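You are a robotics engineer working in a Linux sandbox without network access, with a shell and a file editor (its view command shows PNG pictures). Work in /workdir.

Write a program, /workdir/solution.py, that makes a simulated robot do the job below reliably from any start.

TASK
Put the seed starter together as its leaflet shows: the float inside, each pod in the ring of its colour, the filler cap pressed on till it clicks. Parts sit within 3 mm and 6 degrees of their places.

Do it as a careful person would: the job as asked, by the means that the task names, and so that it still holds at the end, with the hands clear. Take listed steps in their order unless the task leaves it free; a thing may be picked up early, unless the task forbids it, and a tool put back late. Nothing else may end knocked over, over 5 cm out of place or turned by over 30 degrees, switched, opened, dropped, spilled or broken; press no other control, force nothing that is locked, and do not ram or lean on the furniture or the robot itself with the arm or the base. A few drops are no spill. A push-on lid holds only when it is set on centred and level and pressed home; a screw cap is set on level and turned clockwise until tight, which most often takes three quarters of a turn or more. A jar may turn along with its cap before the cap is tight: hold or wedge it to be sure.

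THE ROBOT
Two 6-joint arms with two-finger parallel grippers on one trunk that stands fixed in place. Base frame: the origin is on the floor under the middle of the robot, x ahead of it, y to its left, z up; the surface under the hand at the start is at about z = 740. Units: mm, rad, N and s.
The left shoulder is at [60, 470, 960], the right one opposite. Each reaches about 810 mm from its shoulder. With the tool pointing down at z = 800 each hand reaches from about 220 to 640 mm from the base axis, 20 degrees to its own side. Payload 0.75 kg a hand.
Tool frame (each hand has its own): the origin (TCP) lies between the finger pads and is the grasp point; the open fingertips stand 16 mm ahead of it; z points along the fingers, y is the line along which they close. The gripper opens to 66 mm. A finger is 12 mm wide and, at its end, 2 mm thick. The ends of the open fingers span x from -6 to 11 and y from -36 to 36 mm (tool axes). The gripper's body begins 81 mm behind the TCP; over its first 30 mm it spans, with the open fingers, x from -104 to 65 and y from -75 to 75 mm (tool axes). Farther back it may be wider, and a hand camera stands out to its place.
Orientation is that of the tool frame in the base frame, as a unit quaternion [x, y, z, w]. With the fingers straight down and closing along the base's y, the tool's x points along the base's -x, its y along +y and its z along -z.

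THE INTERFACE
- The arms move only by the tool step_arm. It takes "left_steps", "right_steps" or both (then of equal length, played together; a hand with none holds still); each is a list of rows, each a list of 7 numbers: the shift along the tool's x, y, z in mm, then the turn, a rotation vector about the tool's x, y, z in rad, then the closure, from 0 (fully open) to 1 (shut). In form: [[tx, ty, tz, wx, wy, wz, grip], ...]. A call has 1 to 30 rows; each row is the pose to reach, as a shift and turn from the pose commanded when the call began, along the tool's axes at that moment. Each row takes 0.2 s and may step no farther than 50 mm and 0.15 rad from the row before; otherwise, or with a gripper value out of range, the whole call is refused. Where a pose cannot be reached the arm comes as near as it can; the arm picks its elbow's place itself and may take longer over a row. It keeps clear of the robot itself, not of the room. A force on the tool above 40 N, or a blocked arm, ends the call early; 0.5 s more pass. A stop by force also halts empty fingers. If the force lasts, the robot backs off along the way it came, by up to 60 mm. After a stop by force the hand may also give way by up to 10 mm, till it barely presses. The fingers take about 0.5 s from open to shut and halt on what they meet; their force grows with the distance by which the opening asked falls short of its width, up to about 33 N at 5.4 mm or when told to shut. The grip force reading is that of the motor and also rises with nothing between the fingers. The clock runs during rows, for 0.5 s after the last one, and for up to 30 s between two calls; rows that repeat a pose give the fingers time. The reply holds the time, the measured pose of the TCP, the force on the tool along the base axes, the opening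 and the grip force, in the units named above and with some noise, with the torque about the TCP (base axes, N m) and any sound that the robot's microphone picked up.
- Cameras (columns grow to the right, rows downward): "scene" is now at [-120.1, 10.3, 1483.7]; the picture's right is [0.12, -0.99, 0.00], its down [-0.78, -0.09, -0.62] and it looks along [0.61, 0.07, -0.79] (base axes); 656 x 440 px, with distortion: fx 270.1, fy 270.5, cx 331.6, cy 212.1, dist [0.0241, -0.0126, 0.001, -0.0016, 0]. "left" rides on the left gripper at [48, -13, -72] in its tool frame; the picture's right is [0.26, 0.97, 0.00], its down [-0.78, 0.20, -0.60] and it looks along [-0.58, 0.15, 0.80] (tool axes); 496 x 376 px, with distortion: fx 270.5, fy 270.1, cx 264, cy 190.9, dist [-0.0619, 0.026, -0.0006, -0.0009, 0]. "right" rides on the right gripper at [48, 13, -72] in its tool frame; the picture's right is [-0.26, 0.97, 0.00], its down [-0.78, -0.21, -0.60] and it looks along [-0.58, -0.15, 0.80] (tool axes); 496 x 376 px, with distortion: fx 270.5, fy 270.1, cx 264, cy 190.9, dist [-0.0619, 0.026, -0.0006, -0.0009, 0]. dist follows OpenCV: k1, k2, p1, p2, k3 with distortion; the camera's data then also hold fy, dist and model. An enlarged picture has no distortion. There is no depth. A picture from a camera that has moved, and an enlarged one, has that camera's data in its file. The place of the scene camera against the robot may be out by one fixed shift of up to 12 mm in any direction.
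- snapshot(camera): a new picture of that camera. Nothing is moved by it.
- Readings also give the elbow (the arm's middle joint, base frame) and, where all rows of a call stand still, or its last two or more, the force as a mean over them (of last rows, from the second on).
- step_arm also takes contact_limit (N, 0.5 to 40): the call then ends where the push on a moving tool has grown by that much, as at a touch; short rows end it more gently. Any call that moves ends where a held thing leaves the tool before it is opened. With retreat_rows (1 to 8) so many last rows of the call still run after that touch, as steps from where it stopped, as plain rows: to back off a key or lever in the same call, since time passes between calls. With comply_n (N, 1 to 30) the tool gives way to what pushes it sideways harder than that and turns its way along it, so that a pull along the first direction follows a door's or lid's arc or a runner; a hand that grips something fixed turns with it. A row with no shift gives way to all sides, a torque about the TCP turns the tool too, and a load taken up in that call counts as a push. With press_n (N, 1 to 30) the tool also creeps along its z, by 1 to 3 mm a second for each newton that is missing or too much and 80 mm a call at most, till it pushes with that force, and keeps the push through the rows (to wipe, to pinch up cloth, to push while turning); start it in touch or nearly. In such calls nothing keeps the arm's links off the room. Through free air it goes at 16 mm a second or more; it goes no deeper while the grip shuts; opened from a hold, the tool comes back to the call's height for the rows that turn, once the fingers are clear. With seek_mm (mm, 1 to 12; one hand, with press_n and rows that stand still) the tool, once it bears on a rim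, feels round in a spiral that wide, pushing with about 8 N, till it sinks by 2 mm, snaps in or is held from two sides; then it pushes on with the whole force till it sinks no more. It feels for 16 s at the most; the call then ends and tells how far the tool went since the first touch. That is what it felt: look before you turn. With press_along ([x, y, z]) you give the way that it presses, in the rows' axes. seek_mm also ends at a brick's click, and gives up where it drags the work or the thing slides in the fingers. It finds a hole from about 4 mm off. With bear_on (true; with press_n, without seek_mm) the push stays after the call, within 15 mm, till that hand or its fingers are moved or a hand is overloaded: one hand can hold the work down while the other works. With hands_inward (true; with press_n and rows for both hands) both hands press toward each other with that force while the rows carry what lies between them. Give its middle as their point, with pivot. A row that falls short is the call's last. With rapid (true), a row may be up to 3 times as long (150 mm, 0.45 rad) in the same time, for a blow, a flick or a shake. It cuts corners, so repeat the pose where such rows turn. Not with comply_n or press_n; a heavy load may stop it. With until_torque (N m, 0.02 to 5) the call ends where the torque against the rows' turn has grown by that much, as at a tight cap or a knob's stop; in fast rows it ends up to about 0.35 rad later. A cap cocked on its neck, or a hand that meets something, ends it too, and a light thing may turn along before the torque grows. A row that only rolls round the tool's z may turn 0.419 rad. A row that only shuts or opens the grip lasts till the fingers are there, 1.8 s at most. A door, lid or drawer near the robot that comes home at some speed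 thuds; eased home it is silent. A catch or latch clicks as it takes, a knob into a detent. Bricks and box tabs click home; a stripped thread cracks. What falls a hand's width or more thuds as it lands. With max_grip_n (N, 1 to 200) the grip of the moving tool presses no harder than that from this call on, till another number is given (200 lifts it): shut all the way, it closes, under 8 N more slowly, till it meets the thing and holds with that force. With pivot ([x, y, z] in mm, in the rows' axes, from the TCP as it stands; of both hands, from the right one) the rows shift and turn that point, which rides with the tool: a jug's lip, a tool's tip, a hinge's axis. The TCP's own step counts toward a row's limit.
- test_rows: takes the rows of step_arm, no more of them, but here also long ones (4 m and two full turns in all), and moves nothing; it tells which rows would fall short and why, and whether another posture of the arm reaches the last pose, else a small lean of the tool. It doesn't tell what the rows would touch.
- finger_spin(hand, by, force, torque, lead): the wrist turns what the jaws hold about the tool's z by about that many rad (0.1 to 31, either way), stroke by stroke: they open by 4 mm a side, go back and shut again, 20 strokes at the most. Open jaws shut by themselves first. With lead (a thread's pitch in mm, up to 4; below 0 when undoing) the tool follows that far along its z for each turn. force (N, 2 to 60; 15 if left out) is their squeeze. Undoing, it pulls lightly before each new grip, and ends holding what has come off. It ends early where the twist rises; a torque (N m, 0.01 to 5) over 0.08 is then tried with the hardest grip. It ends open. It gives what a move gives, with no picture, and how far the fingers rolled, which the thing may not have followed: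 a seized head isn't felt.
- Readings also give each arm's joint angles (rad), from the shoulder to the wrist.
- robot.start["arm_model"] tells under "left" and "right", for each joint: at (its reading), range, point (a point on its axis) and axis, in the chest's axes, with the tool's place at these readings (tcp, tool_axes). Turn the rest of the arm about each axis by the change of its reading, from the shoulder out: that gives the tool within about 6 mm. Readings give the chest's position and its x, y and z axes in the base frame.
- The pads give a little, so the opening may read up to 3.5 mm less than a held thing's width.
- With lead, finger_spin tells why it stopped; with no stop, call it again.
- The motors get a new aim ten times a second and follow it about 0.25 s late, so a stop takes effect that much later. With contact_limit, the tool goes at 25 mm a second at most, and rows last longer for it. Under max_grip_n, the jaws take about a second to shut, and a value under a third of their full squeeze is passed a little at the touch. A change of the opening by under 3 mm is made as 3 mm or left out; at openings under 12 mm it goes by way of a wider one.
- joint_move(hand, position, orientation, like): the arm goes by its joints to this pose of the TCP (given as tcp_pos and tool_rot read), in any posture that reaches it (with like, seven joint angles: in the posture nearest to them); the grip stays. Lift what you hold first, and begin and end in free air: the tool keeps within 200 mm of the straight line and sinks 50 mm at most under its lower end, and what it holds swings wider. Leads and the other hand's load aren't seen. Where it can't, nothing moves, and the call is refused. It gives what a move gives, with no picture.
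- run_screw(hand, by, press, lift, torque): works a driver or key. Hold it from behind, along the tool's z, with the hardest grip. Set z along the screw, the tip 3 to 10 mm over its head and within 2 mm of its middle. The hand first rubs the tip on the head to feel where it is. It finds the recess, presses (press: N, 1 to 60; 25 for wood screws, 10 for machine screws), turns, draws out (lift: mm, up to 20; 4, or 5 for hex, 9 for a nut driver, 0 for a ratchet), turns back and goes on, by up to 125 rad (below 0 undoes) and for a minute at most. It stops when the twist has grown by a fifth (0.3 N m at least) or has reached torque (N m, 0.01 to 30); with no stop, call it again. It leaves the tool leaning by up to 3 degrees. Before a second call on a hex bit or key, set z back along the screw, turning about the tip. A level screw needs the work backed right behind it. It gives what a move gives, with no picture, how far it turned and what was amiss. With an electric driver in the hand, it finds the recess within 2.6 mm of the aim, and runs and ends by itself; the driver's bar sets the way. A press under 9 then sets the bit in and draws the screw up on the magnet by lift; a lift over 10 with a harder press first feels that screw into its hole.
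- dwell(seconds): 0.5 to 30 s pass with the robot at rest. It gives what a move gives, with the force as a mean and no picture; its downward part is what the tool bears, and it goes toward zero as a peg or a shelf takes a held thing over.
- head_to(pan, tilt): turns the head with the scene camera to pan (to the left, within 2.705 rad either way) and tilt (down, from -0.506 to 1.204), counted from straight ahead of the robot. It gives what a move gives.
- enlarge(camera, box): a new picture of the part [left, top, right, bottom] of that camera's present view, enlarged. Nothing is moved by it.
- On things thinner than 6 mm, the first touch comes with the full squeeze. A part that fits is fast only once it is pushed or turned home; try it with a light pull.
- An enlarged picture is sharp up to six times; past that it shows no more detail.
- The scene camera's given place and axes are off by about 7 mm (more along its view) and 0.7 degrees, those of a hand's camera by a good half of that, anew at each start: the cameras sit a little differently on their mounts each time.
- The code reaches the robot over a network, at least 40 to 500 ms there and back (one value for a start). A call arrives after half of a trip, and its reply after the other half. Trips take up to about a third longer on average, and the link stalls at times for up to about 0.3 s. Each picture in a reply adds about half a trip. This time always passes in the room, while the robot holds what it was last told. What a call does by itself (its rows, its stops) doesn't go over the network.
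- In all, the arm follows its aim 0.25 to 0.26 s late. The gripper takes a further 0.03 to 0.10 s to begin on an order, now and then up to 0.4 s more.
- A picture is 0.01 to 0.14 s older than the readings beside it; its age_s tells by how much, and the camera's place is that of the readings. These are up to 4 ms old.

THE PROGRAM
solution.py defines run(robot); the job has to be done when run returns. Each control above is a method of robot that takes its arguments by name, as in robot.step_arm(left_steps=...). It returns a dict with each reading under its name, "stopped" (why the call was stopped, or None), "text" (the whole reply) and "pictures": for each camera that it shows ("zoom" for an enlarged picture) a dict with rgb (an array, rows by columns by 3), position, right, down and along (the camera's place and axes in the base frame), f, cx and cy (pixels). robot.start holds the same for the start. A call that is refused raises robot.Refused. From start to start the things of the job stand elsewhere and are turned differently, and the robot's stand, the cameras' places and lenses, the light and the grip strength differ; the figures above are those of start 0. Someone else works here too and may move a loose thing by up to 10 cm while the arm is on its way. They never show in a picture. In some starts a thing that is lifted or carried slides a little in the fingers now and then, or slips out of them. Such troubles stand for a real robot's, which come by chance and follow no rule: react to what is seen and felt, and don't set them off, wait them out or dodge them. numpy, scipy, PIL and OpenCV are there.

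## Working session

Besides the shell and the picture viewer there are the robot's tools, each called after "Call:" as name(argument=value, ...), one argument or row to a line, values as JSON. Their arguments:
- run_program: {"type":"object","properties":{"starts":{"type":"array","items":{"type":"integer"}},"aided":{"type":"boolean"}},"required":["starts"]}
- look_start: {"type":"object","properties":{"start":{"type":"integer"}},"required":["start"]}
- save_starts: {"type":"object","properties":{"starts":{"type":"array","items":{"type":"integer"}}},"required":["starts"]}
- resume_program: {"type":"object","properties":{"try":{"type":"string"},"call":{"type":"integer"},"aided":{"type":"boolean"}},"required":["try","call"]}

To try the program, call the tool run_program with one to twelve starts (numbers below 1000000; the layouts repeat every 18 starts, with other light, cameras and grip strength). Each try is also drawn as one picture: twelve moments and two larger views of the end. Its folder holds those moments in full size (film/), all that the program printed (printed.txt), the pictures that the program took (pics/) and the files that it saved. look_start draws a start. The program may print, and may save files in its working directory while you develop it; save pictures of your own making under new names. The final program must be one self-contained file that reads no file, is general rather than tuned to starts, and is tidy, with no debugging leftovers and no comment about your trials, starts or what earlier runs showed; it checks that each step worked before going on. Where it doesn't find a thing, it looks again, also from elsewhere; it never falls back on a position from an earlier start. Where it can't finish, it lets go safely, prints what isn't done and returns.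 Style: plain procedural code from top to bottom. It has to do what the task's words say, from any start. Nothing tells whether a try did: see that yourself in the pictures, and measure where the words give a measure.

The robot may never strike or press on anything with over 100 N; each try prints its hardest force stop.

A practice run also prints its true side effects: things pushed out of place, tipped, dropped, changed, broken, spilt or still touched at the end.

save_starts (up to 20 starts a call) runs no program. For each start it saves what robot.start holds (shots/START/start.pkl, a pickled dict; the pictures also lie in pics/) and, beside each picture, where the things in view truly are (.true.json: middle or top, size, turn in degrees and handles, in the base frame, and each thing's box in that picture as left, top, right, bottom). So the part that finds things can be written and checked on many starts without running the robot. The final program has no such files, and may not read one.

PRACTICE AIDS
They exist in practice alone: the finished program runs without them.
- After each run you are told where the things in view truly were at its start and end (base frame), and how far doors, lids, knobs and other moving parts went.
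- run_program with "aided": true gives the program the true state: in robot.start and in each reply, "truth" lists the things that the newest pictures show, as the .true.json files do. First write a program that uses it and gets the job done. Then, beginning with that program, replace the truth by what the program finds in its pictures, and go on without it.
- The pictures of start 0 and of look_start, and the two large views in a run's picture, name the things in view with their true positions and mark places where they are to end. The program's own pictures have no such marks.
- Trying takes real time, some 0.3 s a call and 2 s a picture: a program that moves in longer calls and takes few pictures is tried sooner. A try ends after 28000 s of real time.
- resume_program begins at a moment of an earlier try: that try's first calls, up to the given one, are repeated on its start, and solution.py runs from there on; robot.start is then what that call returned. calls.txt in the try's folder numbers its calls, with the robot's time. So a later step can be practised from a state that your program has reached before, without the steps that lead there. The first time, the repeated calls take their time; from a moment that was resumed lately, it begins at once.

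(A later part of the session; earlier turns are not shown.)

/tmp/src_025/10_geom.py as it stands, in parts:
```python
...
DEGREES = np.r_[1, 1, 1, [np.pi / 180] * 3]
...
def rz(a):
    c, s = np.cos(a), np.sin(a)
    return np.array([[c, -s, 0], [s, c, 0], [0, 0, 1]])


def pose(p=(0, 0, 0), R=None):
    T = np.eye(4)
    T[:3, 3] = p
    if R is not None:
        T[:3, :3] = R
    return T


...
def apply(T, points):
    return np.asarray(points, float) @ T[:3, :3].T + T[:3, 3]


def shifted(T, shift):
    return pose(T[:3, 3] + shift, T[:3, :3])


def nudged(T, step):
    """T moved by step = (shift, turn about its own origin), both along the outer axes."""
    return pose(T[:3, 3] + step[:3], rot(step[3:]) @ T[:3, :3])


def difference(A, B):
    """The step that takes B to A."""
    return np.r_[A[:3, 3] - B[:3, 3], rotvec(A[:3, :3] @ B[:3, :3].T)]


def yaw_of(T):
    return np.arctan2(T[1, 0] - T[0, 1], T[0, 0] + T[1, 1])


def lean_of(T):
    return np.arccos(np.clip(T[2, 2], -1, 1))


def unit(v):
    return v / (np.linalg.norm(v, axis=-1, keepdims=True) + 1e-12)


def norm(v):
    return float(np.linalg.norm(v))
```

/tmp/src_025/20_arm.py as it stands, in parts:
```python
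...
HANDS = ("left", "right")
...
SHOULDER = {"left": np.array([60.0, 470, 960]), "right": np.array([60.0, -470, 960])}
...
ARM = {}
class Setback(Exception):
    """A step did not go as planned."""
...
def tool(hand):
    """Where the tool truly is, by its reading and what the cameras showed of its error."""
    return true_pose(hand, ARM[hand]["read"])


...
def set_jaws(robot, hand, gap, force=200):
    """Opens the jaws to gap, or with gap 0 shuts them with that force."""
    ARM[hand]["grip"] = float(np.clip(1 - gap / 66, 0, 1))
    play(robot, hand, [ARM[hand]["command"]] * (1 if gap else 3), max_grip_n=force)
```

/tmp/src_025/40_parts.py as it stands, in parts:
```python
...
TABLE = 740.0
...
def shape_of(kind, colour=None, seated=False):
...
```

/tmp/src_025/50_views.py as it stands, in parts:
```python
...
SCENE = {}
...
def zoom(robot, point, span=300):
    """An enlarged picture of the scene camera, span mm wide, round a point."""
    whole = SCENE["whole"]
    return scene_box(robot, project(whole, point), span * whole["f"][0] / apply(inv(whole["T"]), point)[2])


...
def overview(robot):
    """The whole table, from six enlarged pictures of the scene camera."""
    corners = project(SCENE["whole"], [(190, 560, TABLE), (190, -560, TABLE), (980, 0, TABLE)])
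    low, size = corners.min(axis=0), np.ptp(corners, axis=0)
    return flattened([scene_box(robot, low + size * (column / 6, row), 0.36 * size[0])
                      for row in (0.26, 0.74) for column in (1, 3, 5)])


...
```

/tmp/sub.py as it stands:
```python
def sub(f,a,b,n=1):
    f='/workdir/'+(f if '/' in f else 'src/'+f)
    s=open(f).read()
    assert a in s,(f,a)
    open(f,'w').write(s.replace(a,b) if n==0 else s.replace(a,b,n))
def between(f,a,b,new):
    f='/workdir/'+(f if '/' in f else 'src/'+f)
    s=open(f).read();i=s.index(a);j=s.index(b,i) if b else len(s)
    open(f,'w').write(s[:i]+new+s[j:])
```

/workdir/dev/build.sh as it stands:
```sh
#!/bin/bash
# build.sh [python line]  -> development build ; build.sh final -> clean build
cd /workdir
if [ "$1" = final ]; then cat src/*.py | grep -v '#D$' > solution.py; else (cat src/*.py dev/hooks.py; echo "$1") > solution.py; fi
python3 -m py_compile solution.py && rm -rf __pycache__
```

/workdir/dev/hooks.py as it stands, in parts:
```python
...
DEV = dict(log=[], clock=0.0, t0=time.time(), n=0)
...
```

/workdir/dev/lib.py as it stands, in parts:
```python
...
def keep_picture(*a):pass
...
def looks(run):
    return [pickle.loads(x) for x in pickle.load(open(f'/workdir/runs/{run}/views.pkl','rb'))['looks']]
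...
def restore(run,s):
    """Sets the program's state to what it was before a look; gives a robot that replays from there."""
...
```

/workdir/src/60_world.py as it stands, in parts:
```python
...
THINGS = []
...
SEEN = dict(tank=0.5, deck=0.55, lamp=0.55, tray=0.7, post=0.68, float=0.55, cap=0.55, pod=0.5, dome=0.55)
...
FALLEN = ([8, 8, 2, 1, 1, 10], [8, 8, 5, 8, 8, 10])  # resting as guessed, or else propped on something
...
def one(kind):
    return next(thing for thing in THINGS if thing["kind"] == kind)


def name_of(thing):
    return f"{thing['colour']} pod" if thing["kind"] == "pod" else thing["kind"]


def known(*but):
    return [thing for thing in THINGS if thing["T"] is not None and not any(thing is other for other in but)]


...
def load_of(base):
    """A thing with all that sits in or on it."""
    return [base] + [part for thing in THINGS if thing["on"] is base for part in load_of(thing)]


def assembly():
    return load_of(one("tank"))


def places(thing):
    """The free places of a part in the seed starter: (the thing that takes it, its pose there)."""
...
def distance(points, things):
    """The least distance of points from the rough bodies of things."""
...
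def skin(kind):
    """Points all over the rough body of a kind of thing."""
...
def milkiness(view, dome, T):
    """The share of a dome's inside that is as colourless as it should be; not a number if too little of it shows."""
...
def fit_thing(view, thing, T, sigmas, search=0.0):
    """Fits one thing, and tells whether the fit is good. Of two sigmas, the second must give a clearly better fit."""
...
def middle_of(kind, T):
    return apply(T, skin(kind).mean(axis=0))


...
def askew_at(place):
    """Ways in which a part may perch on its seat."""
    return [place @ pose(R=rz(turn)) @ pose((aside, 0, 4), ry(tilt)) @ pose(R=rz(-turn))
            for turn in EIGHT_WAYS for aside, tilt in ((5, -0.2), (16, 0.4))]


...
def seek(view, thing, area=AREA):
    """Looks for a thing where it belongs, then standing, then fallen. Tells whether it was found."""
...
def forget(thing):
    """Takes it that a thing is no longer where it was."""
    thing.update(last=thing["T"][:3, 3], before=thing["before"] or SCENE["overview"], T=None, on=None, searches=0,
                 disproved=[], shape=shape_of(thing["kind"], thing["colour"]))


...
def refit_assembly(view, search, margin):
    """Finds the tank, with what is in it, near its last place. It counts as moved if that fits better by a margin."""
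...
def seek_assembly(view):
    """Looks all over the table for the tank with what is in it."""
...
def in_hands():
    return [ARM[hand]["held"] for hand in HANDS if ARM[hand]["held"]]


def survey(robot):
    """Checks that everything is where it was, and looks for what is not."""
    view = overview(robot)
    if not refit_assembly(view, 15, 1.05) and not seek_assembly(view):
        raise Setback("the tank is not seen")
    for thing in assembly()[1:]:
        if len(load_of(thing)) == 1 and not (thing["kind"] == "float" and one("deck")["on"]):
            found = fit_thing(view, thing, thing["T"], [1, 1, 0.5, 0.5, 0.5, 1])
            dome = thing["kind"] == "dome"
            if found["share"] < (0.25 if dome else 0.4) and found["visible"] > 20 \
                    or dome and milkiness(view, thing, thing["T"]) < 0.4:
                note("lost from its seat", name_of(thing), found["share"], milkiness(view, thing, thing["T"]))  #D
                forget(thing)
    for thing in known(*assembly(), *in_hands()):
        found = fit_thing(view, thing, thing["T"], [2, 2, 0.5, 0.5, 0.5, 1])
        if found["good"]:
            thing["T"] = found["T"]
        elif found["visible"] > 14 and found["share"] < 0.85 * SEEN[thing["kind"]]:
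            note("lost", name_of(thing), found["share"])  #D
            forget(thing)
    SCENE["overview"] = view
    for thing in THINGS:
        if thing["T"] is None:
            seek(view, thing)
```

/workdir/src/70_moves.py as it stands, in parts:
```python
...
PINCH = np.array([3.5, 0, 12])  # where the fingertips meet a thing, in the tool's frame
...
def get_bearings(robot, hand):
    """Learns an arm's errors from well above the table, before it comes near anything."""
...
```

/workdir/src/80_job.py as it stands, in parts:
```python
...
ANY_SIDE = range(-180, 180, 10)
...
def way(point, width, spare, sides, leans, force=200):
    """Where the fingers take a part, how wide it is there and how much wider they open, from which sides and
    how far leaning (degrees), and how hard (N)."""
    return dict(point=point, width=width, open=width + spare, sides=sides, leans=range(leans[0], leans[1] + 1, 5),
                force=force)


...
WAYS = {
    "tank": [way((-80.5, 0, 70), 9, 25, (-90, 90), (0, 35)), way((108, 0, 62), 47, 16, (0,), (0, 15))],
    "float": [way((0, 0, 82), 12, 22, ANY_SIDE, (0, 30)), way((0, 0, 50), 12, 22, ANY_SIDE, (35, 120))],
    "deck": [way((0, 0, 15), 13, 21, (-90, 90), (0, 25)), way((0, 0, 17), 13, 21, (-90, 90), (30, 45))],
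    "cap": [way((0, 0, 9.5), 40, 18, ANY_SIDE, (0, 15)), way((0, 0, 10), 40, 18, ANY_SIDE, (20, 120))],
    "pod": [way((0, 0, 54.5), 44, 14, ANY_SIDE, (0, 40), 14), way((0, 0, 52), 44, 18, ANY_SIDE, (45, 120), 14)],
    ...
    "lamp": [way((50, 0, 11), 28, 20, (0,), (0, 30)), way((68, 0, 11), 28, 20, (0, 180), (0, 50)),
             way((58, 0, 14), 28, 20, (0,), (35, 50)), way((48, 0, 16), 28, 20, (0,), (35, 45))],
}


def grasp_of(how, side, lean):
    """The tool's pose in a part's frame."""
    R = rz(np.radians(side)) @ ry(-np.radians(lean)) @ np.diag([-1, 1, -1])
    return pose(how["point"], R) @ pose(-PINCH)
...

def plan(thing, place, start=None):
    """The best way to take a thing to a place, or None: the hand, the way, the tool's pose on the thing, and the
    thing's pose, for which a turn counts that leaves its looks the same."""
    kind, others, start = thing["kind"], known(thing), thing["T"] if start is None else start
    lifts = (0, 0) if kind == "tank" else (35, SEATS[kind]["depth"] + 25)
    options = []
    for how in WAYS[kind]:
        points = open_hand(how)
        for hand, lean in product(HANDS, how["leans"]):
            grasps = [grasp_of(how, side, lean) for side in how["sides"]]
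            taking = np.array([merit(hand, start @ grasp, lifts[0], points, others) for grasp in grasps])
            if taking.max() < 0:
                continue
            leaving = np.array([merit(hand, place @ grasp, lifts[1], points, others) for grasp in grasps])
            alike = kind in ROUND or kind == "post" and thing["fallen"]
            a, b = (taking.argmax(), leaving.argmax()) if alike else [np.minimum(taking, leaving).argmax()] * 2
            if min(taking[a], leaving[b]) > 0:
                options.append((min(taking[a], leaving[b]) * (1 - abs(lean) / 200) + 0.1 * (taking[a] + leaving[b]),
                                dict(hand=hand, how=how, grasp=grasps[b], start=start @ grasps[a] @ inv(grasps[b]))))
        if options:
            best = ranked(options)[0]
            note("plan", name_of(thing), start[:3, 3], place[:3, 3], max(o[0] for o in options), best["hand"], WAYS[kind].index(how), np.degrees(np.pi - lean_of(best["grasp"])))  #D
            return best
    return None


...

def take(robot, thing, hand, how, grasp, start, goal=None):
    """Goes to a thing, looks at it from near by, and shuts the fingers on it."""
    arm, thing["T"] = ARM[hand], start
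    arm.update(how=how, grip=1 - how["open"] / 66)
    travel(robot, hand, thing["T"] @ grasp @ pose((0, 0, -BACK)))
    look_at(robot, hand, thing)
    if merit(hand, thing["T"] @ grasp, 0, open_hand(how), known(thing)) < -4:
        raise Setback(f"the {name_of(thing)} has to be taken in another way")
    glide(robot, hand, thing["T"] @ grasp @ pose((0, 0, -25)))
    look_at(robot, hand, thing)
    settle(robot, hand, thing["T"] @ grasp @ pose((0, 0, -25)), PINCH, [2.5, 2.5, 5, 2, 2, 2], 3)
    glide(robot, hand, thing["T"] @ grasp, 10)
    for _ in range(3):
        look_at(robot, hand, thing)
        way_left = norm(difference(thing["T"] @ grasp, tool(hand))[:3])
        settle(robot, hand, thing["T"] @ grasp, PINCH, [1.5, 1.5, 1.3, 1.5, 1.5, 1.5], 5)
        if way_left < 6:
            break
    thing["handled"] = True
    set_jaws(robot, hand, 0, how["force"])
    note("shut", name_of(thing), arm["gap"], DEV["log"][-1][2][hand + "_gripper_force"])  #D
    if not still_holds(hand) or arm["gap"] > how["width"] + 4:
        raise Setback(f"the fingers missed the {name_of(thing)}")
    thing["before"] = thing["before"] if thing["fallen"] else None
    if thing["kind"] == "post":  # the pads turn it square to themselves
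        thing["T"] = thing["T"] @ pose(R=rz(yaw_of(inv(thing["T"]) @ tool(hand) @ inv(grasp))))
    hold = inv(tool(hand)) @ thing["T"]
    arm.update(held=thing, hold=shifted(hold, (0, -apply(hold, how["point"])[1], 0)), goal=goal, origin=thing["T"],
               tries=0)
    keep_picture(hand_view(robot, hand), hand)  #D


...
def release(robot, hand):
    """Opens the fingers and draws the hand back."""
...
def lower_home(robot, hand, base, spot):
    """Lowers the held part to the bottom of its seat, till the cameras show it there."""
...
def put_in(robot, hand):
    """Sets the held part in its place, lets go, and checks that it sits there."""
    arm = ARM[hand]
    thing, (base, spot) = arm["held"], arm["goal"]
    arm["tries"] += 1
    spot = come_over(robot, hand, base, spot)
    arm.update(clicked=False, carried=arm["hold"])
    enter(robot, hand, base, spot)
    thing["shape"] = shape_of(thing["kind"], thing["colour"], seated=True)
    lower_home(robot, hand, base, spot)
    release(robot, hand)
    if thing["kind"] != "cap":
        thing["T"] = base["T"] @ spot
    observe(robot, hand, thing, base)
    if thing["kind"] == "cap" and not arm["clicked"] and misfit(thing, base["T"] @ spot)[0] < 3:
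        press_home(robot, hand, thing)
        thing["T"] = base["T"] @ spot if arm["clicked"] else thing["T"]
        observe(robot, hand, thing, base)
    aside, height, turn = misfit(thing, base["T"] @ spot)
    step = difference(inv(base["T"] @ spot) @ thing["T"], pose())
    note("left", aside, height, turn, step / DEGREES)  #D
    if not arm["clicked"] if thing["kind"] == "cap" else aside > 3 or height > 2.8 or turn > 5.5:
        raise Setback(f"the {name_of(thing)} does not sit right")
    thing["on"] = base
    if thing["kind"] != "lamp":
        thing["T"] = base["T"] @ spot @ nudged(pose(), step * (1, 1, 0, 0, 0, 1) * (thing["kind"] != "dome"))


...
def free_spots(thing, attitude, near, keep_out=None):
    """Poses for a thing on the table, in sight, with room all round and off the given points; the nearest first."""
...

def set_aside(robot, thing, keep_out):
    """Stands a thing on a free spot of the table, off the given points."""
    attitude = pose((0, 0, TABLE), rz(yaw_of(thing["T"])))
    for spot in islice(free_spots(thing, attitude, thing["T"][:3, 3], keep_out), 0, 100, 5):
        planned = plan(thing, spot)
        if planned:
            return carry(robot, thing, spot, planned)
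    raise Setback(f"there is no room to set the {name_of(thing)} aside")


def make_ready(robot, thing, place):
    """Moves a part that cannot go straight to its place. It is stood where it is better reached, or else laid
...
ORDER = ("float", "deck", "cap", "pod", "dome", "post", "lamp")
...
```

```bash
cd /workdir; cat dev/lib.py; cat /tmp/t7.py; grep -n "plan\|SETBACK\|found" runs/025_start58/notes.txt | tail -30 | cut -c1-200
```

```text
import glob,sys,pickle,json
sys.path.insert(0,'/workdir/dev')
from util import pics,rect
for _f in sorted(glob.glob('/workdir/src/*.py')):
    exec(compile(open(_f).read(),_f,'exec'))
def note(*a):print(*[round(x,2) if isinstance(x,float) else x for x in a])
def keep_picture(*a):pass
DEV={}
np.set_printoptions(suppress=True,precision=2,linewidth=200)
def draw(view,items,others=(),scale=2,terms=True):
    im=cv2.resize(np.clip(view['image'][...,::-1],0,255).astype(np.uint8),None,fx=scale,fy=scale,interpolation=cv2.INTER_CUBIC)
    if view['cover'] is not None:
        c,_=cv2.findContours(cv2.resize(view['cover'],None,fx=scale,fy=scale,interpolation=cv2.INTER_NEAREST),cv2.RETR_LIST,cv2.CHAIN_APPROX_SIMPLE)
        cv2.drawContours(im,c,-1,(255,0,255),1)
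    for k,(shape,T) in enumerate(items):
        e=edges_in_view(view,[(shape,pose())],T,list(others)+[x for j,x in enumerate(items) if j!=k])
        if len(e[0])<2:continue
        px,n=edge_pixels(view,T,e);o,s=match_edges(view,px,n,e[3],1)
        for p,a,b in zip(px,o,s):
            cv2.circle(im,tuple(np.round((p+0.5)*scale*16-8).astype(int)),14,(0,255,0) if abs(a)<1.2 and b>0.2 else (0,0,255),-1,cv2.LINE_AA,4)
    return im
def sheet(ims,nc,out='/workdir/pics/a.png',width=1600):
    H=max(i.shape[0] for i in ims);W=max(i.shape[1] for i in ims);nr=(len(ims)+nc-1)//nc
    M=np.zeros((H*nr,W*nc,3),np.uint8)
    for k,i in enumerate(ims):M[k//nc*H:k//nc*H+i.shape[0],k%nc*W:k%nc*W+i.shape[1]]=i
    if M.shape[1]>width:M=cv2.resize(M,None,fx=width/M.shape[1],fy=width/M.shape[1],interpolation=cv2.INTER_AREA)
    cv2.imwrite(out,M)
from scipy.spatial import cKDTree
def dims(maker,par,free,obs,spreads=(6,4,3,2,1.5,1,1),psig=3.0):
    """obs: list of dict(views,T,sigma,others)"""
    par=dict(par);par0=dict(par)
    for spread in spreads:
        n=len(free);H=np.zeros((n+6*len(obs),)*2);g=np.zeros(len(H));S=maker(**par)
        SP=[maker(**{**par,k:par[k]+0.02}) for k in free];tot=0;ok=0
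        for j,o in enumerate(obs):
            o.setdefault('prior',o['T'].copy())
            for v in o['views']:
                e=edges_in_view(v,[(S,pose())],o['T'],o.get('others',()))
                if len(e[0])<5:continue
                off,w,J=edge_terms(v,o['T'],e,spread);w=np.minimum(w/0.4,1)**2;px,nr=edge_pixels(v,o['T'],e)
                A=np.zeros((len(off),len(H)));A[:,n+6*j:n+6*j+6]=J
                for i,s in enumerate(SP):
                    e2=edges_in_view(v,[(s,pose())],o['T'],o.get('others',()))
                    d,k=cKDTree(e2[0]).query(e[0])
                    A[:,i]=np.sum((project(v,apply(o['T'],e2[0][k]))-px)*nr,1)/0.02*(d<0.15)
                w=w/(1+(off/(0.9*spread))**2)**2*0.3
                H+=A.T@(A*w[:,None]);g+=A.T@(w*off);tot+=len(off);ok+=(np.abs(off)<1.2).sum()
            b=1/(np.array(o['sigma'])*np.r_[1,1,1,[np.pi/180]*3])**2
            s=slice(n+6*j,n+6*j+6);H[s,s]+=np.diag(b);g[s]+=b*difference(o['prior'],o['T'])
        H[:n,:n]+=np.eye(n)/psig**2;g[:n]+=np.array([par0[k]-par[k] for k in free])/psig**2
        x=np.linalg.solve(H,g)
        for i,k in enumerate(free):par[k]+=x[i]
        for j,o in enumerate(obs):o['T']=nudged(o['T'],x[n+6*j:n+6*j+6])
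    sd=np.sqrt(np.diag(np.linalg.inv(H)))
    print(f'{ok}/{tot}',' '.join(f'{k}={par[k]:.2f}({sd[i]:.2f})' for i,k in enumerate(free)))
    return par
def crop(view,shape,T,im,scale=2,m=25):
    e=edges_in_view(view,[(shape,pose())],T);px=project(view,apply(T,e[0]))*scale
    a=np.maximum(px.min(0)-m,0).astype(int);b=(px.max(0)+m).astype(int)
    c=im[a[1]:b[1],a[0]:b[0]];f=min(530/c.shape[1],440/c.shape[0])
    return cv2.resize(c,None,fx=f,fy=f,interpolation=cv2.INTER_AREA if f<1 else cv2.INTER_CUBIC)
import inspect
def defaults(f):return {k:v.default for k,v in inspect.signature(f).parameters.items()}
DEG=np.array([1,1,1,57.3,57.3,57.3])
def load_log(run):
    st,L=pickle.load(open(f'/workdir/runs/{run}/log.pkl','rb'))
    F=[f for f in sorted(glob.glob(f'/workdir/runs/{run}/pics/*.png'),key=lambda f:int(f.split('/')[-1].split('_')[0]))]
    n=sum(len(x[2]['pictures']) for x in L);F=F[len(F)-n:]
    for x in L:
        for p in x[2]['pictures'].values():p['file']=F.pop(0)
    return st,L
def with_rgb(r):
    return dict(r,pictures={c:dict(p,rgb=cv2.imread(p['file'])[...,::-1].copy()) for c,p in r['pictures'].items()})
class Done(BaseException):pass
class Replay:
    class Refused(Exception):pass
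    def __init__(s,run,stop=None):s.start,s.L=load_log(run);s.i=0;s.stop=stop
    def __getattr__(s,name):
        def call(**k):
            if s.i>=len(s.L) or s.i==s.stop:raise Done()
            n,a,r=s.L[s.i]
            if n!=name or a.get('camera')!=k.get('camera'):print('replay diverged at',s.i,n,name);raise Done()
            s.i+=1;return with_rgb(r)
        return call

def kept(run,call):
    """The view of a call, with the state that the program had then."""
    st,L=load_log(run);V=pickle.load(open(f'/workdir/runs/{run}/views.pkl','rb'))
    v=make_view(list(with_rgb(L[call][2])['pictures'].values())[0])
    if call not in V:return v,[]
    k=V[call];v['T']=k['T'];ARM.update({h:{**dict(errors=np.zeros(18),base=pose(),tip=pose(),how=dict(width=a.get('width'))),**a} for h,a in k['arm'].items()});cover_arms(v,k['hand'])
    return v,[(t[3] if len(t)>3 else shape_of(t[0],t[1]),t[2]) for t in k['things']]
def looks(run):
    return [pickle.loads(x) for x in pickle.load(open(f'/workdir/runs/{run}/views.pkl','rb'))['looks']]
_LOGS={}
def restore(run,s):
    """Sets the program's state to what it was before a look; gives a robot that replays from there."""
    import copy;s=copy.deepcopy(s)
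    THINGS[:]=[dict({**dict(handled=False,fallen=False,last=MIDDLE,searches=0,misses=0,before=None,disproved=[]),**t},shape=shape_of(*t['shape'][0],**t['shape'][1])) for t in s['things']]
    for t in THINGS:t['on']=None if t['on'] is None else THINGS[t['on']]
    for h,a in s['arm'].items():ARM[h]=dict({'seen':a.get('seen at'),**a},held=None if a['held'] is None else THINGS[a['held']],goal=a['goal'] and (THINGS[a['goal'][0]],a['goal'][1]))
    SCENE.update(s['scene']);SCENE['whole']['image']=np.zeros(SCENE['whole']['image'],np.float32)
    if run not in _LOGS:_LOGS[run]=Replay(run)
    r=_LOGS[run];r.i=s['call'];DEV['log']=r.L
    return r,s['hand'],[THINGS[i] for i in s['args']]
exec(open('/workdir/dev/lib.py').read())
import time
run='022_start42'
L=looks(run)
def state(kind):
    s=[s for s in L if s['name']=='look_at' and s['things'][s['args'][0]]['kind']==kind][-1 if kind=="dome" else 0]
    r,hand,(thing,)=restore(run,s);return thing
def carry(robot,thing,spot,planned):print('   CARRY to',spot[:3,3].round(),spot[:3,2].round(2),planned['hand']);thing['T']=spot;thing['fallen']=lean_of(spot)>0.5
def note(*a):pass
rng=np.random.default_rng(int(sys.argv[1]))
for kind in sys.argv[2].split(','):
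  for trial in range(int(sys.argv[3])):
    thing=state(kind);base,place=places(thing)[0]
    while True:
        att=lying(kind,TABLE,[rng.uniform(0,6.28)]);att=att[rng.integers(len(att))]
        T=shifted(att,(rng.uniform(380,680),rng.uniform(-480,-60),0))
        if distance(apply(T,skin(kind)),known(thing))>2:break
    thing.update(T=T,fallen=True);t=time.time()
    print(kind,T[:3,3].round(),T[:3,2].round(2),'room %.0f'%distance(apply(T,skin(kind)),known(thing)))
    for step in range(4):
        p=plan(thing,place)
        if p:print('   SEAT',p['hand'],WAYS[kind].index(p['how']),round(np.degrees(np.pi-lean_of(p['grasp']))),'%.0fs'%(time.time()-t));break
        if not make_ready(None,thing,place):print('   STUCK %.0fs'%(time.time()-t));break
476:[457 596s] plan dome [448.6 -208.3 739.9] [273.4 49.9 835.9] 8.66 right 0 20.00
512:[493 643s] plan dome [510.8 -247.2 740.0] [359.9 -11.8 835.5] 8.80 right 0 20.00
544:[525 685s] plan dome [511.8 -179.1 739.9] [275.5 -16.4 835.6] 9.16 right 0 10.00
577:[558 724s] plan post [636.7 -426.9 745.3] [421.3 20.5 779.0] 5.10 right 0 40.00
627:[600 783s] plan lamp [662.4 383.5 739.1] [318.4 14.9 959.7] 6.00 left 0 30.00
633:[604 791s] SETBACK the lamp is not where it was
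636:[611 796s] found lamp [747.4 336.7 739.8] [0.0 0.0 1.0] -15.39 0.92 208 0.72 False
639:[611 796s] SETBACK no lamp can be taken to its place
642:[617 796s] SETBACK no lamp can be taken to its place
645:[623 796s] SETBACK no lamp can be taken to its place
648:[629 796s] SETBACK no lamp can be taken to its place
651:[635 796s] SETBACK no lamp can be taken to its place
654:[641 796s] SETBACK no lamp can be taken to its place
657:[647 796s] SETBACK no lamp can be taken to its place
660:[653 796s] SETBACK no lamp can be taken to its place
663:[659 796s] SETBACK no lamp can be taken to its place
666:[665 796s] SETBACK no lamp can be taken to its place
669:[671 796s] SETBACK no lamp can be taken to its place
672:[677 796s] SETBACK no lamp can be taken to its place
675:[683 796s] SETBACK no lamp can be taken to its place
678:[689 796s] SETBACK no lamp can be taken to its place
681:[695 796s] SETBACK no lamp can be taken to its place
684:[701 796s] SETBACK no lamp can be taken to its place
687:[707 796s] SETBACK no lamp can be taken to its place
690:[713 796s] SETBACK no lamp can be taken to its place
693:[719 796s] SETBACK no lamp can be taken to its place
696:[725 796s] SETBACK no lamp can be taken to its place
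699:[731 796s] SETBACK no lamp can be taken to its place
702:[737 796s] SETBACK no lamp can be taken to its place
705:[743 796s] SETBACK no lamp can be taken to its place
```

```bash
cd /workdir; cp -r src /tmp/src_pre026; cat > /tmp/e1.py <<'EOF'
exec(open('/tmp/sub.py').read())
# A: dome seat check
between('60_world.py','def survey(robot):',None,'''def check_domes(robot):
    """Looks closely at whether the domes still sit on their pods. One that has jumped up may perch beside its seat."""
    view = zoom(robot, one("tank")["T"][:3, 3] + (0, 0, 100), 440)
    for dome in assembly():
        if dome["kind"] == "dome":
            middle = middle_of("dome", dome["T"])
            found = fit_thing(view, dome, dome["T"], [2, 2, 0.7, 1, 1, 1])
            if found["share"] < 0.8:
                found = max([found, *[fit_thing(view, dome, T, FALLEN[1]) for T in askew_at(dome["T"])]], key=weight_of)
            aside = norm(np.cross(middle_of("dome", found["T"]) - middle, unit(middle - view["T"][:3, 3])))
            note("dome check", found["share"], found["visible"], aside, milkiness(view, dome, dome["T"]))  #D
            if found["good"] and aside > 6:
                note("lost from its seat: perched", found["T"][:3, 3])  #D
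                forget(dome)
                dome.update(T=found["T"], fallen=True)
    keep_picture(view)  #D


def survey(robot):
    """Checks that everything is where it was, and looks for what is not."""
    view = overview(robot)
    if not refit_assembly(view, 15, 1.05) and not seek_assembly(view):
        raise Setback("the tank is not seen")
    for thing in assembly()[1:]:
        if len(load_of(thing)) == 1 and not (thing["kind"] == "float" and one("deck")["on"]):
            found = fit_thing(view, thing, thing["T"], [1, 1, 0.5, 0.5, 0.5, 1])
            dome = thing["kind"] == "dome"
            if found["share"] < (0.25 if dome else 0.4) and found["visible"] > 20 \\
                    or dome and milkiness(view, thing, thing["T"]) < 0.4:
                note("lost from its seat", name_of(thing), found["share"], milkiness(view, thing, thing["T"]))  #D
                forget(thing)
    for thing in known(*assembly(), *in_hands()):
        found = fit_thing(view, thing, thing["T"], [2, 2, 0.5, 0.5, 0.5, 1])
        if found["good"]:
            thing["T"] = found["T"]
        elif found["visible"] > 14 and found["share"] < 0.85 * SEEN[thing["kind"]]:
            note("lost", name_of(thing), found["share"])  #D
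            forget(thing)
    SCENE["overview"] = view
    for thing in THINGS:
        if thing["T"] is None:
            seek(view, thing)
    if any(thing["kind"] == "dome" for thing in assembly()):
        check_domes(robot)
''')
sub('80_job.py','''    if not arm["clicked"] if thing["kind"] == "cap" else aside > 3 or height > 2.8 or turn > 5.5:
        raise Setback(f"the {name_of(thing)} does not sit right")
    thing["on"] = base
    if thing["kind"] != "lamp":
        thing["T"] = base["T"] @ spot @ nudged(pose(), step * (1, 1, 0, 0, 0, 1) * (thing["kind"] != "dome"))
''','''    if not arm["clicked"] if kind == "cap" else aside > (4 if kind == "dome" else 3) or height > 2.8 or turn > 5.5:
        raise Setback(f"the {name_of(thing)} does not sit right")
    thing["on"] = base
    if kind == "dome":  # it hides the pod, which is better known by its ring now
        base["T"] = min((T for _, T in places(base)), key=lambda T: norm(T[:3, 3] - base["T"][:3, 3]))
    if kind != "lamp":
        thing["T"] = base["T"] @ spot @ nudged(pose(), step * (1, 1, 0, 0, 0, 1) * (kind != "dome"))
''')
sub('80_job.py','''    thing, (base, spot) = arm["held"], arm["goal"]
    arm["tries"] += 1''','''    thing, kind, (base, spot) = arm["held"], arm["held"]["kind"], arm["goal"]
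    arm["tries"] += 1''')
sub('80_job.py','''    thing["shape"] = shape_of(thing["kind"], thing["colour"], seated=True)
    lower_home(robot, hand, base, spot)
    release(robot, hand)
    if thing["kind"] != "cap":''','''    thing["shape"] = shape_of(kind, thing["colour"], seated=True)
    lower_home(robot, hand, base, spot)
    release(robot, hand)
    if kind != "cap":''')
sub('80_job.py','''    if thing["kind"] == "cap" and not arm["clicked"] and misfit''','''    if kind == "cap" and not arm["clicked"] and misfit''')
# B: rake
sub('80_job.py','''             way((58, 0, 14), 28, 20, (0,), (35, 50)), way((48, 0, 16), 28, 20, (0,), (35, 45))],
}
''','''             way((58, 0, 14), 28, 20, (0,), (35, 50)), way((48, 0, 16), 28, 20, (0,), (35, 45))],
}
# Where the fingertips come down on a flat part that lies too far off, to draw it nearer.
RAKES = {kind: [way(point, 0, 16, ANY_SIDE, leans) for leans in ((20, 40), (45, 55)) for point in points]
         for kind, points in dict(deck=[(-62, 4, 21), (62, 4, 21), (0, -120, 21), (0, 120, 21)],
                                  lamp=[(-5, 0, 36), (-5, -95, 36), (-5, 95, 36)]).items()}
''')
sub('80_job.py','def plan(thing, place, start=None):','def plan(thing, place, start=None, ways=WAYS):')
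sub('80_job.py','''    for how in WAYS[kind]:
        points''','''    for how in ways[kind]:
        points''')
sub('80_job.py','WAYS[kind].index(how), np.degrees','ways[kind].index(how), np.degrees')
sub('80_job.py','''def take(robot, thing, hand, how, grasp, start, goal=None):
    """Goes to a thing, looks at it from near by, and shuts the fingers on it."""
    arm, thing["T"] = ARM[hand], start
    arm.update(how=how, grip=1 - how["open"] / 66)
''','''def approach(robot, thing, hand, how, grasp, start):
    """Brings the open fingers to a thing, looking at it on the way."""
    thing["T"] = start
    ARM[hand].update(how=how, grip=1 - how["open"] / 66)
''')
sub('80_job.py','''    thing["handled"] = True
    set_jaws(robot, hand, 0, how["force"])
''','''    thing["handled"] = True


def take(robot, thing, hand, how, grasp, start, goal=None):
    """Goes to a thing and shuts the fingers on it."""
    arm = ARM[hand]
    approach(robot, thing, hand, how, grasp, start)
    set_jaws(robot, hand, 0, how["force"])
''')
sub('80_job.py','''def set_aside(robot''','''def rake(robot, thing):
    """Draws a flat part toward the nearer shoulder, under the fingertips. Tells whether it could."""
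    middle = middle_of(thing["kind"], thing["T"])
    inward = unit(min((shoulder - middle for shoulder in SHOULDER.values()), key=norm))
    for spot in islice(free_spots(thing, pose((0, 0, TABLE), rz(yaw_of(thing["T"]))), middle + 90 * inward), 0, 12, 3):
        planned = plan(thing, spot, ways=RAKES)
        if planned:
            hand = planned["hand"]
            approach(robot, thing, **planned)
            for T in (thing["T"], spot):
                glide(robot, hand, shifted(T @ planned["grasp"], (0, 0, -7)), 6, push=5, tip=PINCH)
                note("rake", tool(hand)[:3, 3], difference(tool(hand), T @ planned["grasp"]) / DEGREES, ARM[hand]["force"])  #D
            thing["T"] = spot
            glide(robot, hand, shifted(tool(hand), (0, 0, 50)), 12)
            return True
    return False


def set_aside(robot''')
sub('80_job.py','''                    carry(robot, thing, spot, planned)
                    return True
    return False
''','''                    carry(robot, thing, spot, planned)
                    return True
    return kind in RAKES and rake(robot, thing)
''')
EOF
python3 /tmp/e1.py; dev/build.sh 'DEV["limit"]=dict(float=0,deck=0,cap=0,pod=0,dome=0)'
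cat > /tmp/t8.py <<'EOF'
exec(open('/workdir/dev/lib.py').read())
import time
def note(*a):pass
def carry(robot,thing,spot,planned):out.append('CARRY %s'%spot[:2,3].round());thing['T']=spot
def approach(robot,thing,hand,how,grasp,start):out.append('RAKE %s %s lean %d'%(hand,how['point'],round(np.degrees(np.pi-lean_of(grasp)))))
def glide(*a,**k):pass
rng=np.random.default_rng(int(sys.argv[1]))
for run in sys.argv[3:]:
  L=looks(run)
  for kind in ('deck','lamp'):
   S=[s for s in L if s['name']=='look_at' and s['things'][s['args'][0]]['kind']==kind]
   for trial in range(int(sys.argv[2])):
    r,hand,(thing,)=restore(run,S[0]);base,place=places(thing)[0];T0=thing['T']
    for _ in range(100):
        a=rng.uniform(-1,1)
        T=nudged(T0,np.r_[100*np.cos(a),100*np.sin(a),0,0,0,rng.uniform(-.35,.35)])
        if distance(apply(T,skin(kind)),known(thing))>2:break
    thing.update(T=T);t=time.time();out=[]
    for step in range(4):
        p=plan(thing,place)
        if p:out.append('SEAT');break
        if not make_ready(None,thing,place):out.append('STUCK');break
    print(run,kind,T0[:2,3].round(),T[:2,3].round(),round(np.degrees(yaw_of(T))),*out,'%.0fs'%(time.time()-t))
EOF
timeout 550 python3 /tmp/t8.py 1 2 025_start{56,57,58,59,60,61,62,63}
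```

```text
025_start56 deck [480. 387.] [535. 470.] -8 SEAT 0s
025_start56 deck [480. 387.] [539. 467.] -6 SEAT 0s
025_start56 lamp [646. 381.] [734. 429.] -15 SEAT 0s
025_start56 lamp [646. 381.] [729. 326.] 3 RAKE left (-5, 0, 36) lean 35 SEAT 1s
025_start57 deck [400. 373.] [454. 457.] 9 SEAT 0s
025_start57 deck [400. 373.] [477. 437.] 22 SEAT 0s
025_start57 lamp [630. 351.] [711. 408.] 16 SEAT 0s
025_start57 lamp [630. 351.] [726. 323.] 21 RAKE left (-5, 0, 36) lean 40 SEAT 1s
025_start58 deck [457. 349.] [515. 268.] 10 SEAT 0s
025_start58 deck [457. 349.] [517. 269.] 0 SEAT 0s
025_start58 lamp [662. 383.] [756. 418.] -15 RAKE left (-5, 0, 36) lean 40 SEAT 1s
025_start58 lamp [662. 383.] [740. 320.] 0 RAKE left (-5, 0, 36) lean 40 SEAT 1s
025_start59 deck [481. 381.] [558. 317.] 7 SEAT 0s
025_start59 deck [481. 381.] [557. 315.] 15 SEAT 0s
025_start59 lamp [695. 338.] [785. 295.] 6 RAKE left (-5, 95, 36) lean 40 SEAT 2s
025_start59 lamp [695. 338.] [757. 259.] 8 RAKE left (-5, 95, 36) lean 40 SEAT 1s
025_start60 deck [427. 360.] [488. 439.] 5 SEAT 0s
025_start60 deck [427. 360.] [496. 288.] -3 SEAT 0s
025_start60 lamp [620. 384.] [709. 337.] -16 SEAT 0s
025_start60 lamp [620. 384.] [712. 342.] -23 SEAT 0s
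025_start61 deck [417. 356.] [506. 402.] 1 SEAT 0s
025_start61 deck [417. 356.] [515. 377.] -24 SEAT 0s
025_start61 lamp [679. 389.] [778. 374.] -17 RAKE left (-5, -95, 36) lean 40 SEAT 1s
025_start61 lamp [679. 389.] [757. 325.] -29 RAKE left (-5, 0, 36) lean 40 SEAT 1s
025_start62 deck [445. 369.] [514. 296.] 21 SEAT 0s
025_start62 deck [445. 369.] [519. 301.] -2 SEAT 0s
025_start62 lamp [644. 379.] [739. 348.] 26 RAKE left (-5, 0, 36) lean 35 SEAT 1s
025_start62 lamp [644. 379.] [743. 363.] -6 RAKE left (-5, 0, 36) lean 35 SEAT 1s
025_start63 deck [497. 350.] [568. 420.] 14 SEAT 0s
025_start63 deck [497. 350.] [593. 322.] 0 SEAT 0s
025_start63 lamp [647. 360.] [745. 380.] -1 RAKE left (-5, 0, 36) lean 35 SEAT 1s
025_start63 lamp [647. 360.] [746. 346.] 9 RAKE left (-5, 0, 36) lean 40 SEAT 1s
```

Call:
run_program(
  starts=[58],
)

```text
start 58: the program ran to its end; ended at 190 s after 141 calls; force stops 0; side effects: none; picture: runs/026_start58/film.png
truly, at the start (base frame, mm): seed starter tank middle [497.0, 13.0, 782.0], turned -87.0 degrees; level float middle [532.0, -433.0, 790.0], turned -97.0 degrees; grow deck middle [466.0, 345.0, 754.0], turned -78.0 degrees; red seed pod middle [667.0, -302.0, 785.0], turned -92.0 degrees; pod dome middle [391.0, -197.0, 755.0], turned -81.0 degrees; blue seed pod middle [597.0, -368.0, 785.0], turned -92.0 degrees; pod dome middle [457.0, -213.0, 755.0], turned -89.0 degrees; yellow seed pod middle [669.0, -234.0, 785.0], turned -92.0 degrees; pod dome middle [414.0, -329.0, 755.0], turned -61.0 degrees; yellow seed pod middle [599.0, -300.0, 785.0], turned -92.0 degrees; pod dome middle [520.0, -183.0, 755.0], turned -95.0 degrees; red seed pod middle [602.0, -232.0, 785.0], turned -92.0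 degrees; pod dome middle [519.0, -252.0, 755.0], turned -100.0 degrees; blue seed pod middle [665.0, -370.0, 785.0], turned -92.0 degrees; pod dome middle [515.0, -352.0, 755.0], turned -82.0 degrees; lamp post middle [649.0, -434.0, 847.0], turned -92.0 degrees
truly, at the end (base frame, mm): seed starter tank middle [348.0, 15.0, 782.0], turned -89.0 degrees; level float middle [532.0, -433.0, 790.0], turned -97.0 degrees; grow deck middle [466.0, 345.0, 754.0], turned -78.0 degrees; red seed pod middle [667.0, -302.0, 785.0], turned -92.0 degrees; pod dome middle [391.0, -197.0, 755.0], turned -81.0 degrees; blue seed pod middle [596.0, -368.0, 785.0], turned -92.0 degrees; pod dome middle [457.0, -213.0, 755.0], turned -89.0 degrees; yellow seed pod middle [669.0, -234.0, 785.0], turned -92.0 degrees; pod dome middle [414.0, -329.0, 755.0], turned -61.0 degrees; yellow seed pod middle [599.0, -300.0, 785.0], turned -92.0 degrees; pod dome middle [520.0, -183.0, 755.0], turned -95.0 degrees; red seed pod middle [602.0, -232.0, 785.0], turned -92.0 degrees; pod dome middle [519.0, -252.0, 755.0], turned -100.0 degrees; blue seed pod middle [664.0, -370.0, 785.0], turned -92.0 degrees; pod dome middle [515.0, -352.0, 755.0], turned -82.0 degrees; lamp post middle [432.0, 17.0, 883.0], turned -89.0 degrees
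Done.
```

```bash
cd /workdir; grep -n "plan\|SETBACK\|found\|rake\|=====\|left" runs/026_start58/notes.txt | grep -v travel | cut -c1-200; grep -n "SETBACK\|lost\|found" runs/025_start58/notes.txt | sed -n 19,30p | cut -c1-160
```

```text
1:[4 3s] mount left 0.99 0.83 [2.5 -1.9 -0.2 0.1 -0.2 0.3]
2:[6 7s] mount left 1.00 0.85 [2.7 -1.7 -0.4 0.1 -0.2 0.3]
5:[18 13s] found tank [460.8 15.3 722.1] [0.0 0.0 1.0] 2.97 0.86 523 0.63 False
6:[18 13s] found deck [447.5 347.4 723.3] [0.0 0.0 1.0] 12.01 0.99 507 0.70 False
9:[20 13s] found lamp [661.6 382.5 739.8] [0.0 0.0 1.0] -17.86 0.95 220 0.75 False
10:[20 13s] found tray [624.2 -323.9 740.4] [0.0 0.0 1.0] -2.02 0.97 81 0.62 False
11:[20 13s] found post [640.0 -429.1 745.3] [0.0 0.0 1.0] -1.82 0.92 101 0.57 False
12:[20 13s] found float [525.2 -429.8 739.9] [-0.0 0.0 1.0] 0.03 0.96 45 0.64 False
13:[20 13s] found cap [376.2 -446.0 739.9] [0.0 0.0 1.0] 0.00 0.85 27 0.58 False
14:[20 13s] found red pod [594.1 -228.4 746.7] [0.0 0.0 1.0] -2.02 0.92 47 0.66 False
15:[20 13s] found yellow pod [591.8 -296.2 747.2] [0.0 0.0 1.0] -2.02 0.96 50 0.74 False
16:[20 13s] found blue pod [589.4 -364.0 747.5] [-0.0 0.0 1.0] -2.02 0.80 41 0.55 False
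17:[20 13s] found red pod [660.1 -298.5 747.3] [-0.0 0.0 1.0] -2.02 0.84 40 0.55 False
18:[20 13s] found yellow pod [662.1 -230.5 746.9] [0.0 0.0 1.0] -2.02 0.85 41 0.60 False
19:[20 13s] found blue pod [657.1 -366.5 747.5] [0.0 0.0 1.0] -2.02 0.75 32 0.53 False
20:[20 13s] found dome [383.6 -193.9 740.0] [0.0 -0.0 1.0] 0.00 0.97 35 0.68 False
21:[20 13s] found dome [406.1 -325.6 740.0] [0.0 -0.0 1.0] 0.00 0.97 38 0.64 False
22:[20 13s] found dome [448.8 -209.1 740.0] [0.0 0.0 1.0] -0.00 1.00 40 0.63 False
23:[20 13s] found dome [512.3 -179.8 740.0] [0.0 -0.0 1.0] -0.00 0.92 34 0.65 False
24:[20 13s] found dome [507.5 -348.9 740.0] [0.0 0.0 1.0] 0.00 1.00 36 0.66 False
25:[20 13s] found dome [511.2 -248.0 740.0] [0.0 -0.0 1.0] 0.00 0.97 35 0.65 False
26:[20 13s] ===== post
41:[34 48s] plan tank [469.2 15.6 740.0] [310.0 14.0 740.0] 8.65 left 0 15.00
56:[53 71s] ===== post
57:[53 71s] plan post [639.9 -428.9 745.3] [424.9 21.1 780.1] 4.61 right 0 40.00
108:[90 119s] left 0.48 0.73 0.15 [0.5 0.1 0.7 0.0 -0.1 0.1]
112:[98 130s] ===== lamp
113:[98 130s] plan lamp [661.6 382.6 739.7] [322.5 18.6 960.1] 6.04 left 0 30.00
157:[133 177s] left 0.62 -0.52 1.36 [-0.6 0.9 -2.6 -0.5 -1.1 -0.5]
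25:[20 13s] found dome [510.9 -247.1 740.0] [0.0 -0.0 1.0] 0.00 1.00 36 0.66 False
633:[604 791s] SETBACK the lamp is not where it was
635:[611 796s] lost lamp 0.03
636:[611 796s] found lamp [747.4 336.7 739.8] [0.0 0.0 1.0] -15.39 0.92 208 0.72 False
639:[611 796s] SETBACK no lamp can be taken to its place
642:[617 796s] SETBACK no lamp can be taken to its place
645:[623 796s] SETBACK no lamp can be taken to its place
648:[629 796s] SETBACK no lamp can be taken to its place
651:[635 796s] SETBACK no lamp can be taken to its place
654:[641 796s] SETBACK no lamp can be taken to its place
657:[647 796s] SETBACK no lamp can be taken to its place
660:[653 796s] SETBACK no lamp can be taken to its place
```

```bash
cd /workdir; cat > /tmp/h_rake.py <<'EOF'
_next = next_step
def next_step(robot):
    if not all(ARM[h]["sightings"] for h in HANDS):
        get_bearings(robot, "left"); ARM["right"]["sightings"] = 1
    DEV["n"] += 1
    if DEV["n"] > 2:
        DEV["limit"] = dict.fromkeys(ORDER, 0)
        return
    thing = one(("deck", "lamp")[DEV["n"] - 1])
    note("before", thing["T"][:3, 3], np.degrees(yaw_of(thing["T"])))
    note("raked", rake(robot, thing), thing["T"][:3, 3])
EOF
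dev/build.sh "$(cat /tmp/h_rake.py)"
```

```text
(no output)
```

Call:
run_program(
  starts=[59,61],
)

```text
start 59: the program ran to its end; ended at 93 s after 67 calls; force stops 0; side effects: none; picture: runs/027_start59/film.png
truly, at the start (base frame, mm): seed starter tank middle [509.0, 18.0, 782.0], turned -80.0 degrees; level float middle [489.0, -344.0, 790.0], turned -103.0 degrees; grow deck middle [475.0, 383.0, 754.0], turned -84.0 degrees; red seed pod middle [661.0, -284.0, 785.0], turned -88.0 degrees; pod dome middle [428.0, -190.0, 755.0], turned -96.0 degrees; blue seed pod middle [595.0, -355.0, 785.0], turned -88.0 degrees; pod dome middle [449.0, -256.0, 755.0], turned -100.0 degrees; yellow seed pod middle [658.0, -216.0, 785.0], turned -88.0 degrees; pod dome middle [331.0, -339.0, 755.0], turned -63.0 degrees; yellow seed pod middle [593.0, -287.0, 785.0], turned -88.0 degrees; pod dome middle [519.0, -193.0, 755.0], turned -96.0 degrees; red seed pod middle [590.0, -219.0, 785.0], turned -88.0 degrees; pod dome middle [522.0, -268.0, 755.0], turned -96.0 degrees; blue seed pod middle [663.0, -352.0, 785.0], turned -88.0 degrees; pod dome middle [428.0, -323.0, 755.0], turned -76.0 degrees; lamp post middle [652.0, -417.0, 847.0], turned -88.0 degrees
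truly, at the end (base frame, mm): seed starter tank middle [509.0, 18.0, 782.0], turned -80.0 degrees; level float middle [489.0, -344.0, 790.0], turned -103.0 degrees; grow deck middle [430.0, 351.0, 754.0], turned -86.0 degrees; red seed pod middle [661.0, -284.0, 785.0], turned -88.0 degrees; pod dome middle [428.0, -190.0, 755.0], turned -96.0 degrees; blue seed pod middle [595.0, -355.0, 785.0], turned -88.0 degrees; pod dome middle [449.0, -256.0, 755.0], turned -100.0 degrees; yellow seed pod middle [658.0, -216.0, 785.0], turned -88.0 degrees; pod dome middle [331.0, -339.0, 755.0], turned -63.0 degrees; yellow seed pod middle [593.0, -287.0, 785.0], turned -88.0 degrees; pod dome middle [519.0, -193.0, 755.0], turned -96.0 degrees; red seed pod middle [590.0, -219.0, 785.0], turned -88.0 degrees; pod dome middle [522.0, -268.0, 755.0], turned -96.0 degrees; blue seed pod middle [663.0, -352.0, 785.0], turned -88.0 degrees; pod dome middle [428.0, -323.0, 755.0], turned -76.0 degrees; lamp post middle [652.0, -417.0, 847.0], turned -88.0 degrees
Setback: the deck is not where it was
Done.

start 61: the program ran to its end; ended at 111 s after 67 calls; force stops 0; side effects: none; picture: runs/027_start61/film.png
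truly, at the start (base frame, mm): seed starter tank middle [539.0, 35.0, 782.0], turned -89.0 degrees; level float middle [498.0, -439.0, 790.0], turned -89.0 degrees; grow deck middle [411.0, 359.0, 754.0], turned -95.0 degrees; red seed pod middle [656.0, -271.0, 785.0], turned -88.0 degrees; pod dome middle [322.0, -133.0, 755.0], turned -73.0 degrees; blue seed pod middle [591.0, -342.0, 785.0], turned -88.0 degrees; pod dome middle [371.0, -282.0, 755.0], turned -63.0 degrees; yellow seed pod middle [653.0, -204.0, 785.0], turned -88.0 degrees; pod dome middle [349.0, -204.0, 755.0], turned -114.0 degrees; yellow seed pod middle [588.0, -274.0, 785.0], turned -88.0 degrees; pod dome middle [505.0, -166.0, 755.0], turned -84.0 degrees; red seed pod middle [585.0, -206.0, 785.0], turned -88.0 degrees; pod dome middle [495.0, -258.0, 755.0], turned -67.0 degrees; blue seed pod middle [658.0, -339.0, 785.0], turned -88.0 degrees; pod dome middle [506.0, -344.0, 755.0], turned -93.0 degrees; lamp post middle [647.0, -404.0, 847.0], turned -88.0 degrees
truly, at the end (base frame, mm): seed starter tank middle [539.0, 35.0, 782.0], turned -89.0 degrees; level float middle [498.0, -439.0, 790.0], turned -89.0 degrees; grow deck middle [399.0, 359.0, 754.0], turned -97.0 degrees; red seed pod middle [656.0, -271.0, 785.0], turned -88.0 degrees; pod dome middle [322.0, -133.0, 755.0], turned -73.0 degrees; blue seed pod middle [591.0, -342.0, 785.0], turned -88.0 degrees; pod dome middle [371.0, -282.0, 755.0], turned -63.0 degrees; yellow seed pod middle [653.0, -204.0, 785.0], turned -88.0 degrees; pod dome middle [349.0, -204.0, 755.0], turned -114.0 degrees; yellow seed pod middle [588.0, -274.0, 785.0], turned -88.0 degrees; pod dome middle [505.0, -166.0, 755.0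], turned -84.0 degrees; red seed pod middle [585.0, -206.0, 785.0], turned -88.0 degrees; pod dome middle [495.0, -258.0, 755.0], turned -67.0 degrees; blue seed pod middle [658.0, -339.0, 785.0], turned -88.0 degrees; pod dome middle [506.0, -344.0, 755.0], turned -93.0 degrees; lamp post middle [647.0, -404.0, 847.0], turned -88.0 degrees
Done.
```

```bash
cd /workdir; for s in 59 61; do grep -n "plan\|SETBACK\|found [dl]\|rake\|before\|lost\|!!" runs/027_start$s/notes.txt | grep -v "dome" | cut -c1-200; done
```

```text
6:[18 15s] found deck [482.7 387.4 741.1] [-0.0 -0.0 1.0] 6.25 0.99 501 0.70 False
9:[20 15s] found lamp [693.2 337.3 739.6] [0.0 0.0 1.0] 20.80 0.94 216 0.73 False
34:[27 39s] before [480.9 380.5 740.0] 6.25
35:[27 39s] plan deck [480.9 380.5 740.0] [402.0 368.2 740.0] 7.25 left 0 20.00
41:[31 47s] SETBACK the deck is not where it was
43:[38 55s] lost deck 0.01
44:[38 55s] found deck [436.3 349.1 740.1] [-0.0 -0.0 1.0] 4.14 0.98 516 0.69 False
47:[38 55s] before [693.4 337.3 739.4] 20.83
48:[38 55s] plan lamp [693.4 337.3 739.4] [611.3 349.1 740.0] 7.15 left 0 35.00
65:[52 77s] rake [684.7 334.0 779.5] [-0.4 -1.1 -8.0 -0.5 0.4 0.1] [-1.8 -0.3 9.9]
66:[53 81s] rake [602.7 345.6 779.9] [0.0 -1.0 -7.9 -0.8 0.5 0.4] [6.9 -2.1 1.5]
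67:[54 83s] raked True [611.3 349.1 740.0]
6:[18 18s] found deck [408.7 359.9 726.4] [0.0 -0.0 1.0] -5.28 0.94 491 0.64 False
9:[20 18s] found lamp [678.4 388.2 739.8] [0.0 0.0 1.0] -24.16 0.94 216 0.74 False
34:[27 46s] before [416.9 355.8 740.3] -5.25
35:[27 46s] plan deck [416.9 355.8 740.3] [363.6 367.6 740.0] 5.95 left 0 20.00
46:[35 62s] rake [354.1 369.3 764.7] [-1.7 2.4 -8.9 0.5 0.2 -0.9] [-6.9 0.1 8.2]
47:[36 65s] rake [303.6 379.2 765.7] [1.0 1.2 -7.8 0.4 -0.7 -0.9] [3.4 -0.9 -4.0]
48:[37 67s] raked True [363.6 367.6 740.0]
50:[44 73s] lost deck 0.06
51:[44 73s] found deck [405.8 355.9 740.1] [-0.0 -0.0 1.0] -7.25 0.95 509 0.64 False
54:[44 73s] before [678.5 388.3 739.7] -24.12
55:[44 73s] plan lamp [678.5 388.3 739.7] [591.9 392.6 740.0] 7.70 left 0 30.00
66:[52 92s] rake [670.5 392.0 779.4] [-1.3 0.0 -8.7 0.6 0.4 -0.4] [-2.1 0.5 13.4]
67:[53 96s] rake [584.3 397.4 780.3] [-0.6 1.1 -7.9 0.8 0.2 -0.3] [8.5 0.1 2.6]
68:[54 98s] raked True [591.9 392.6 740.0]
```

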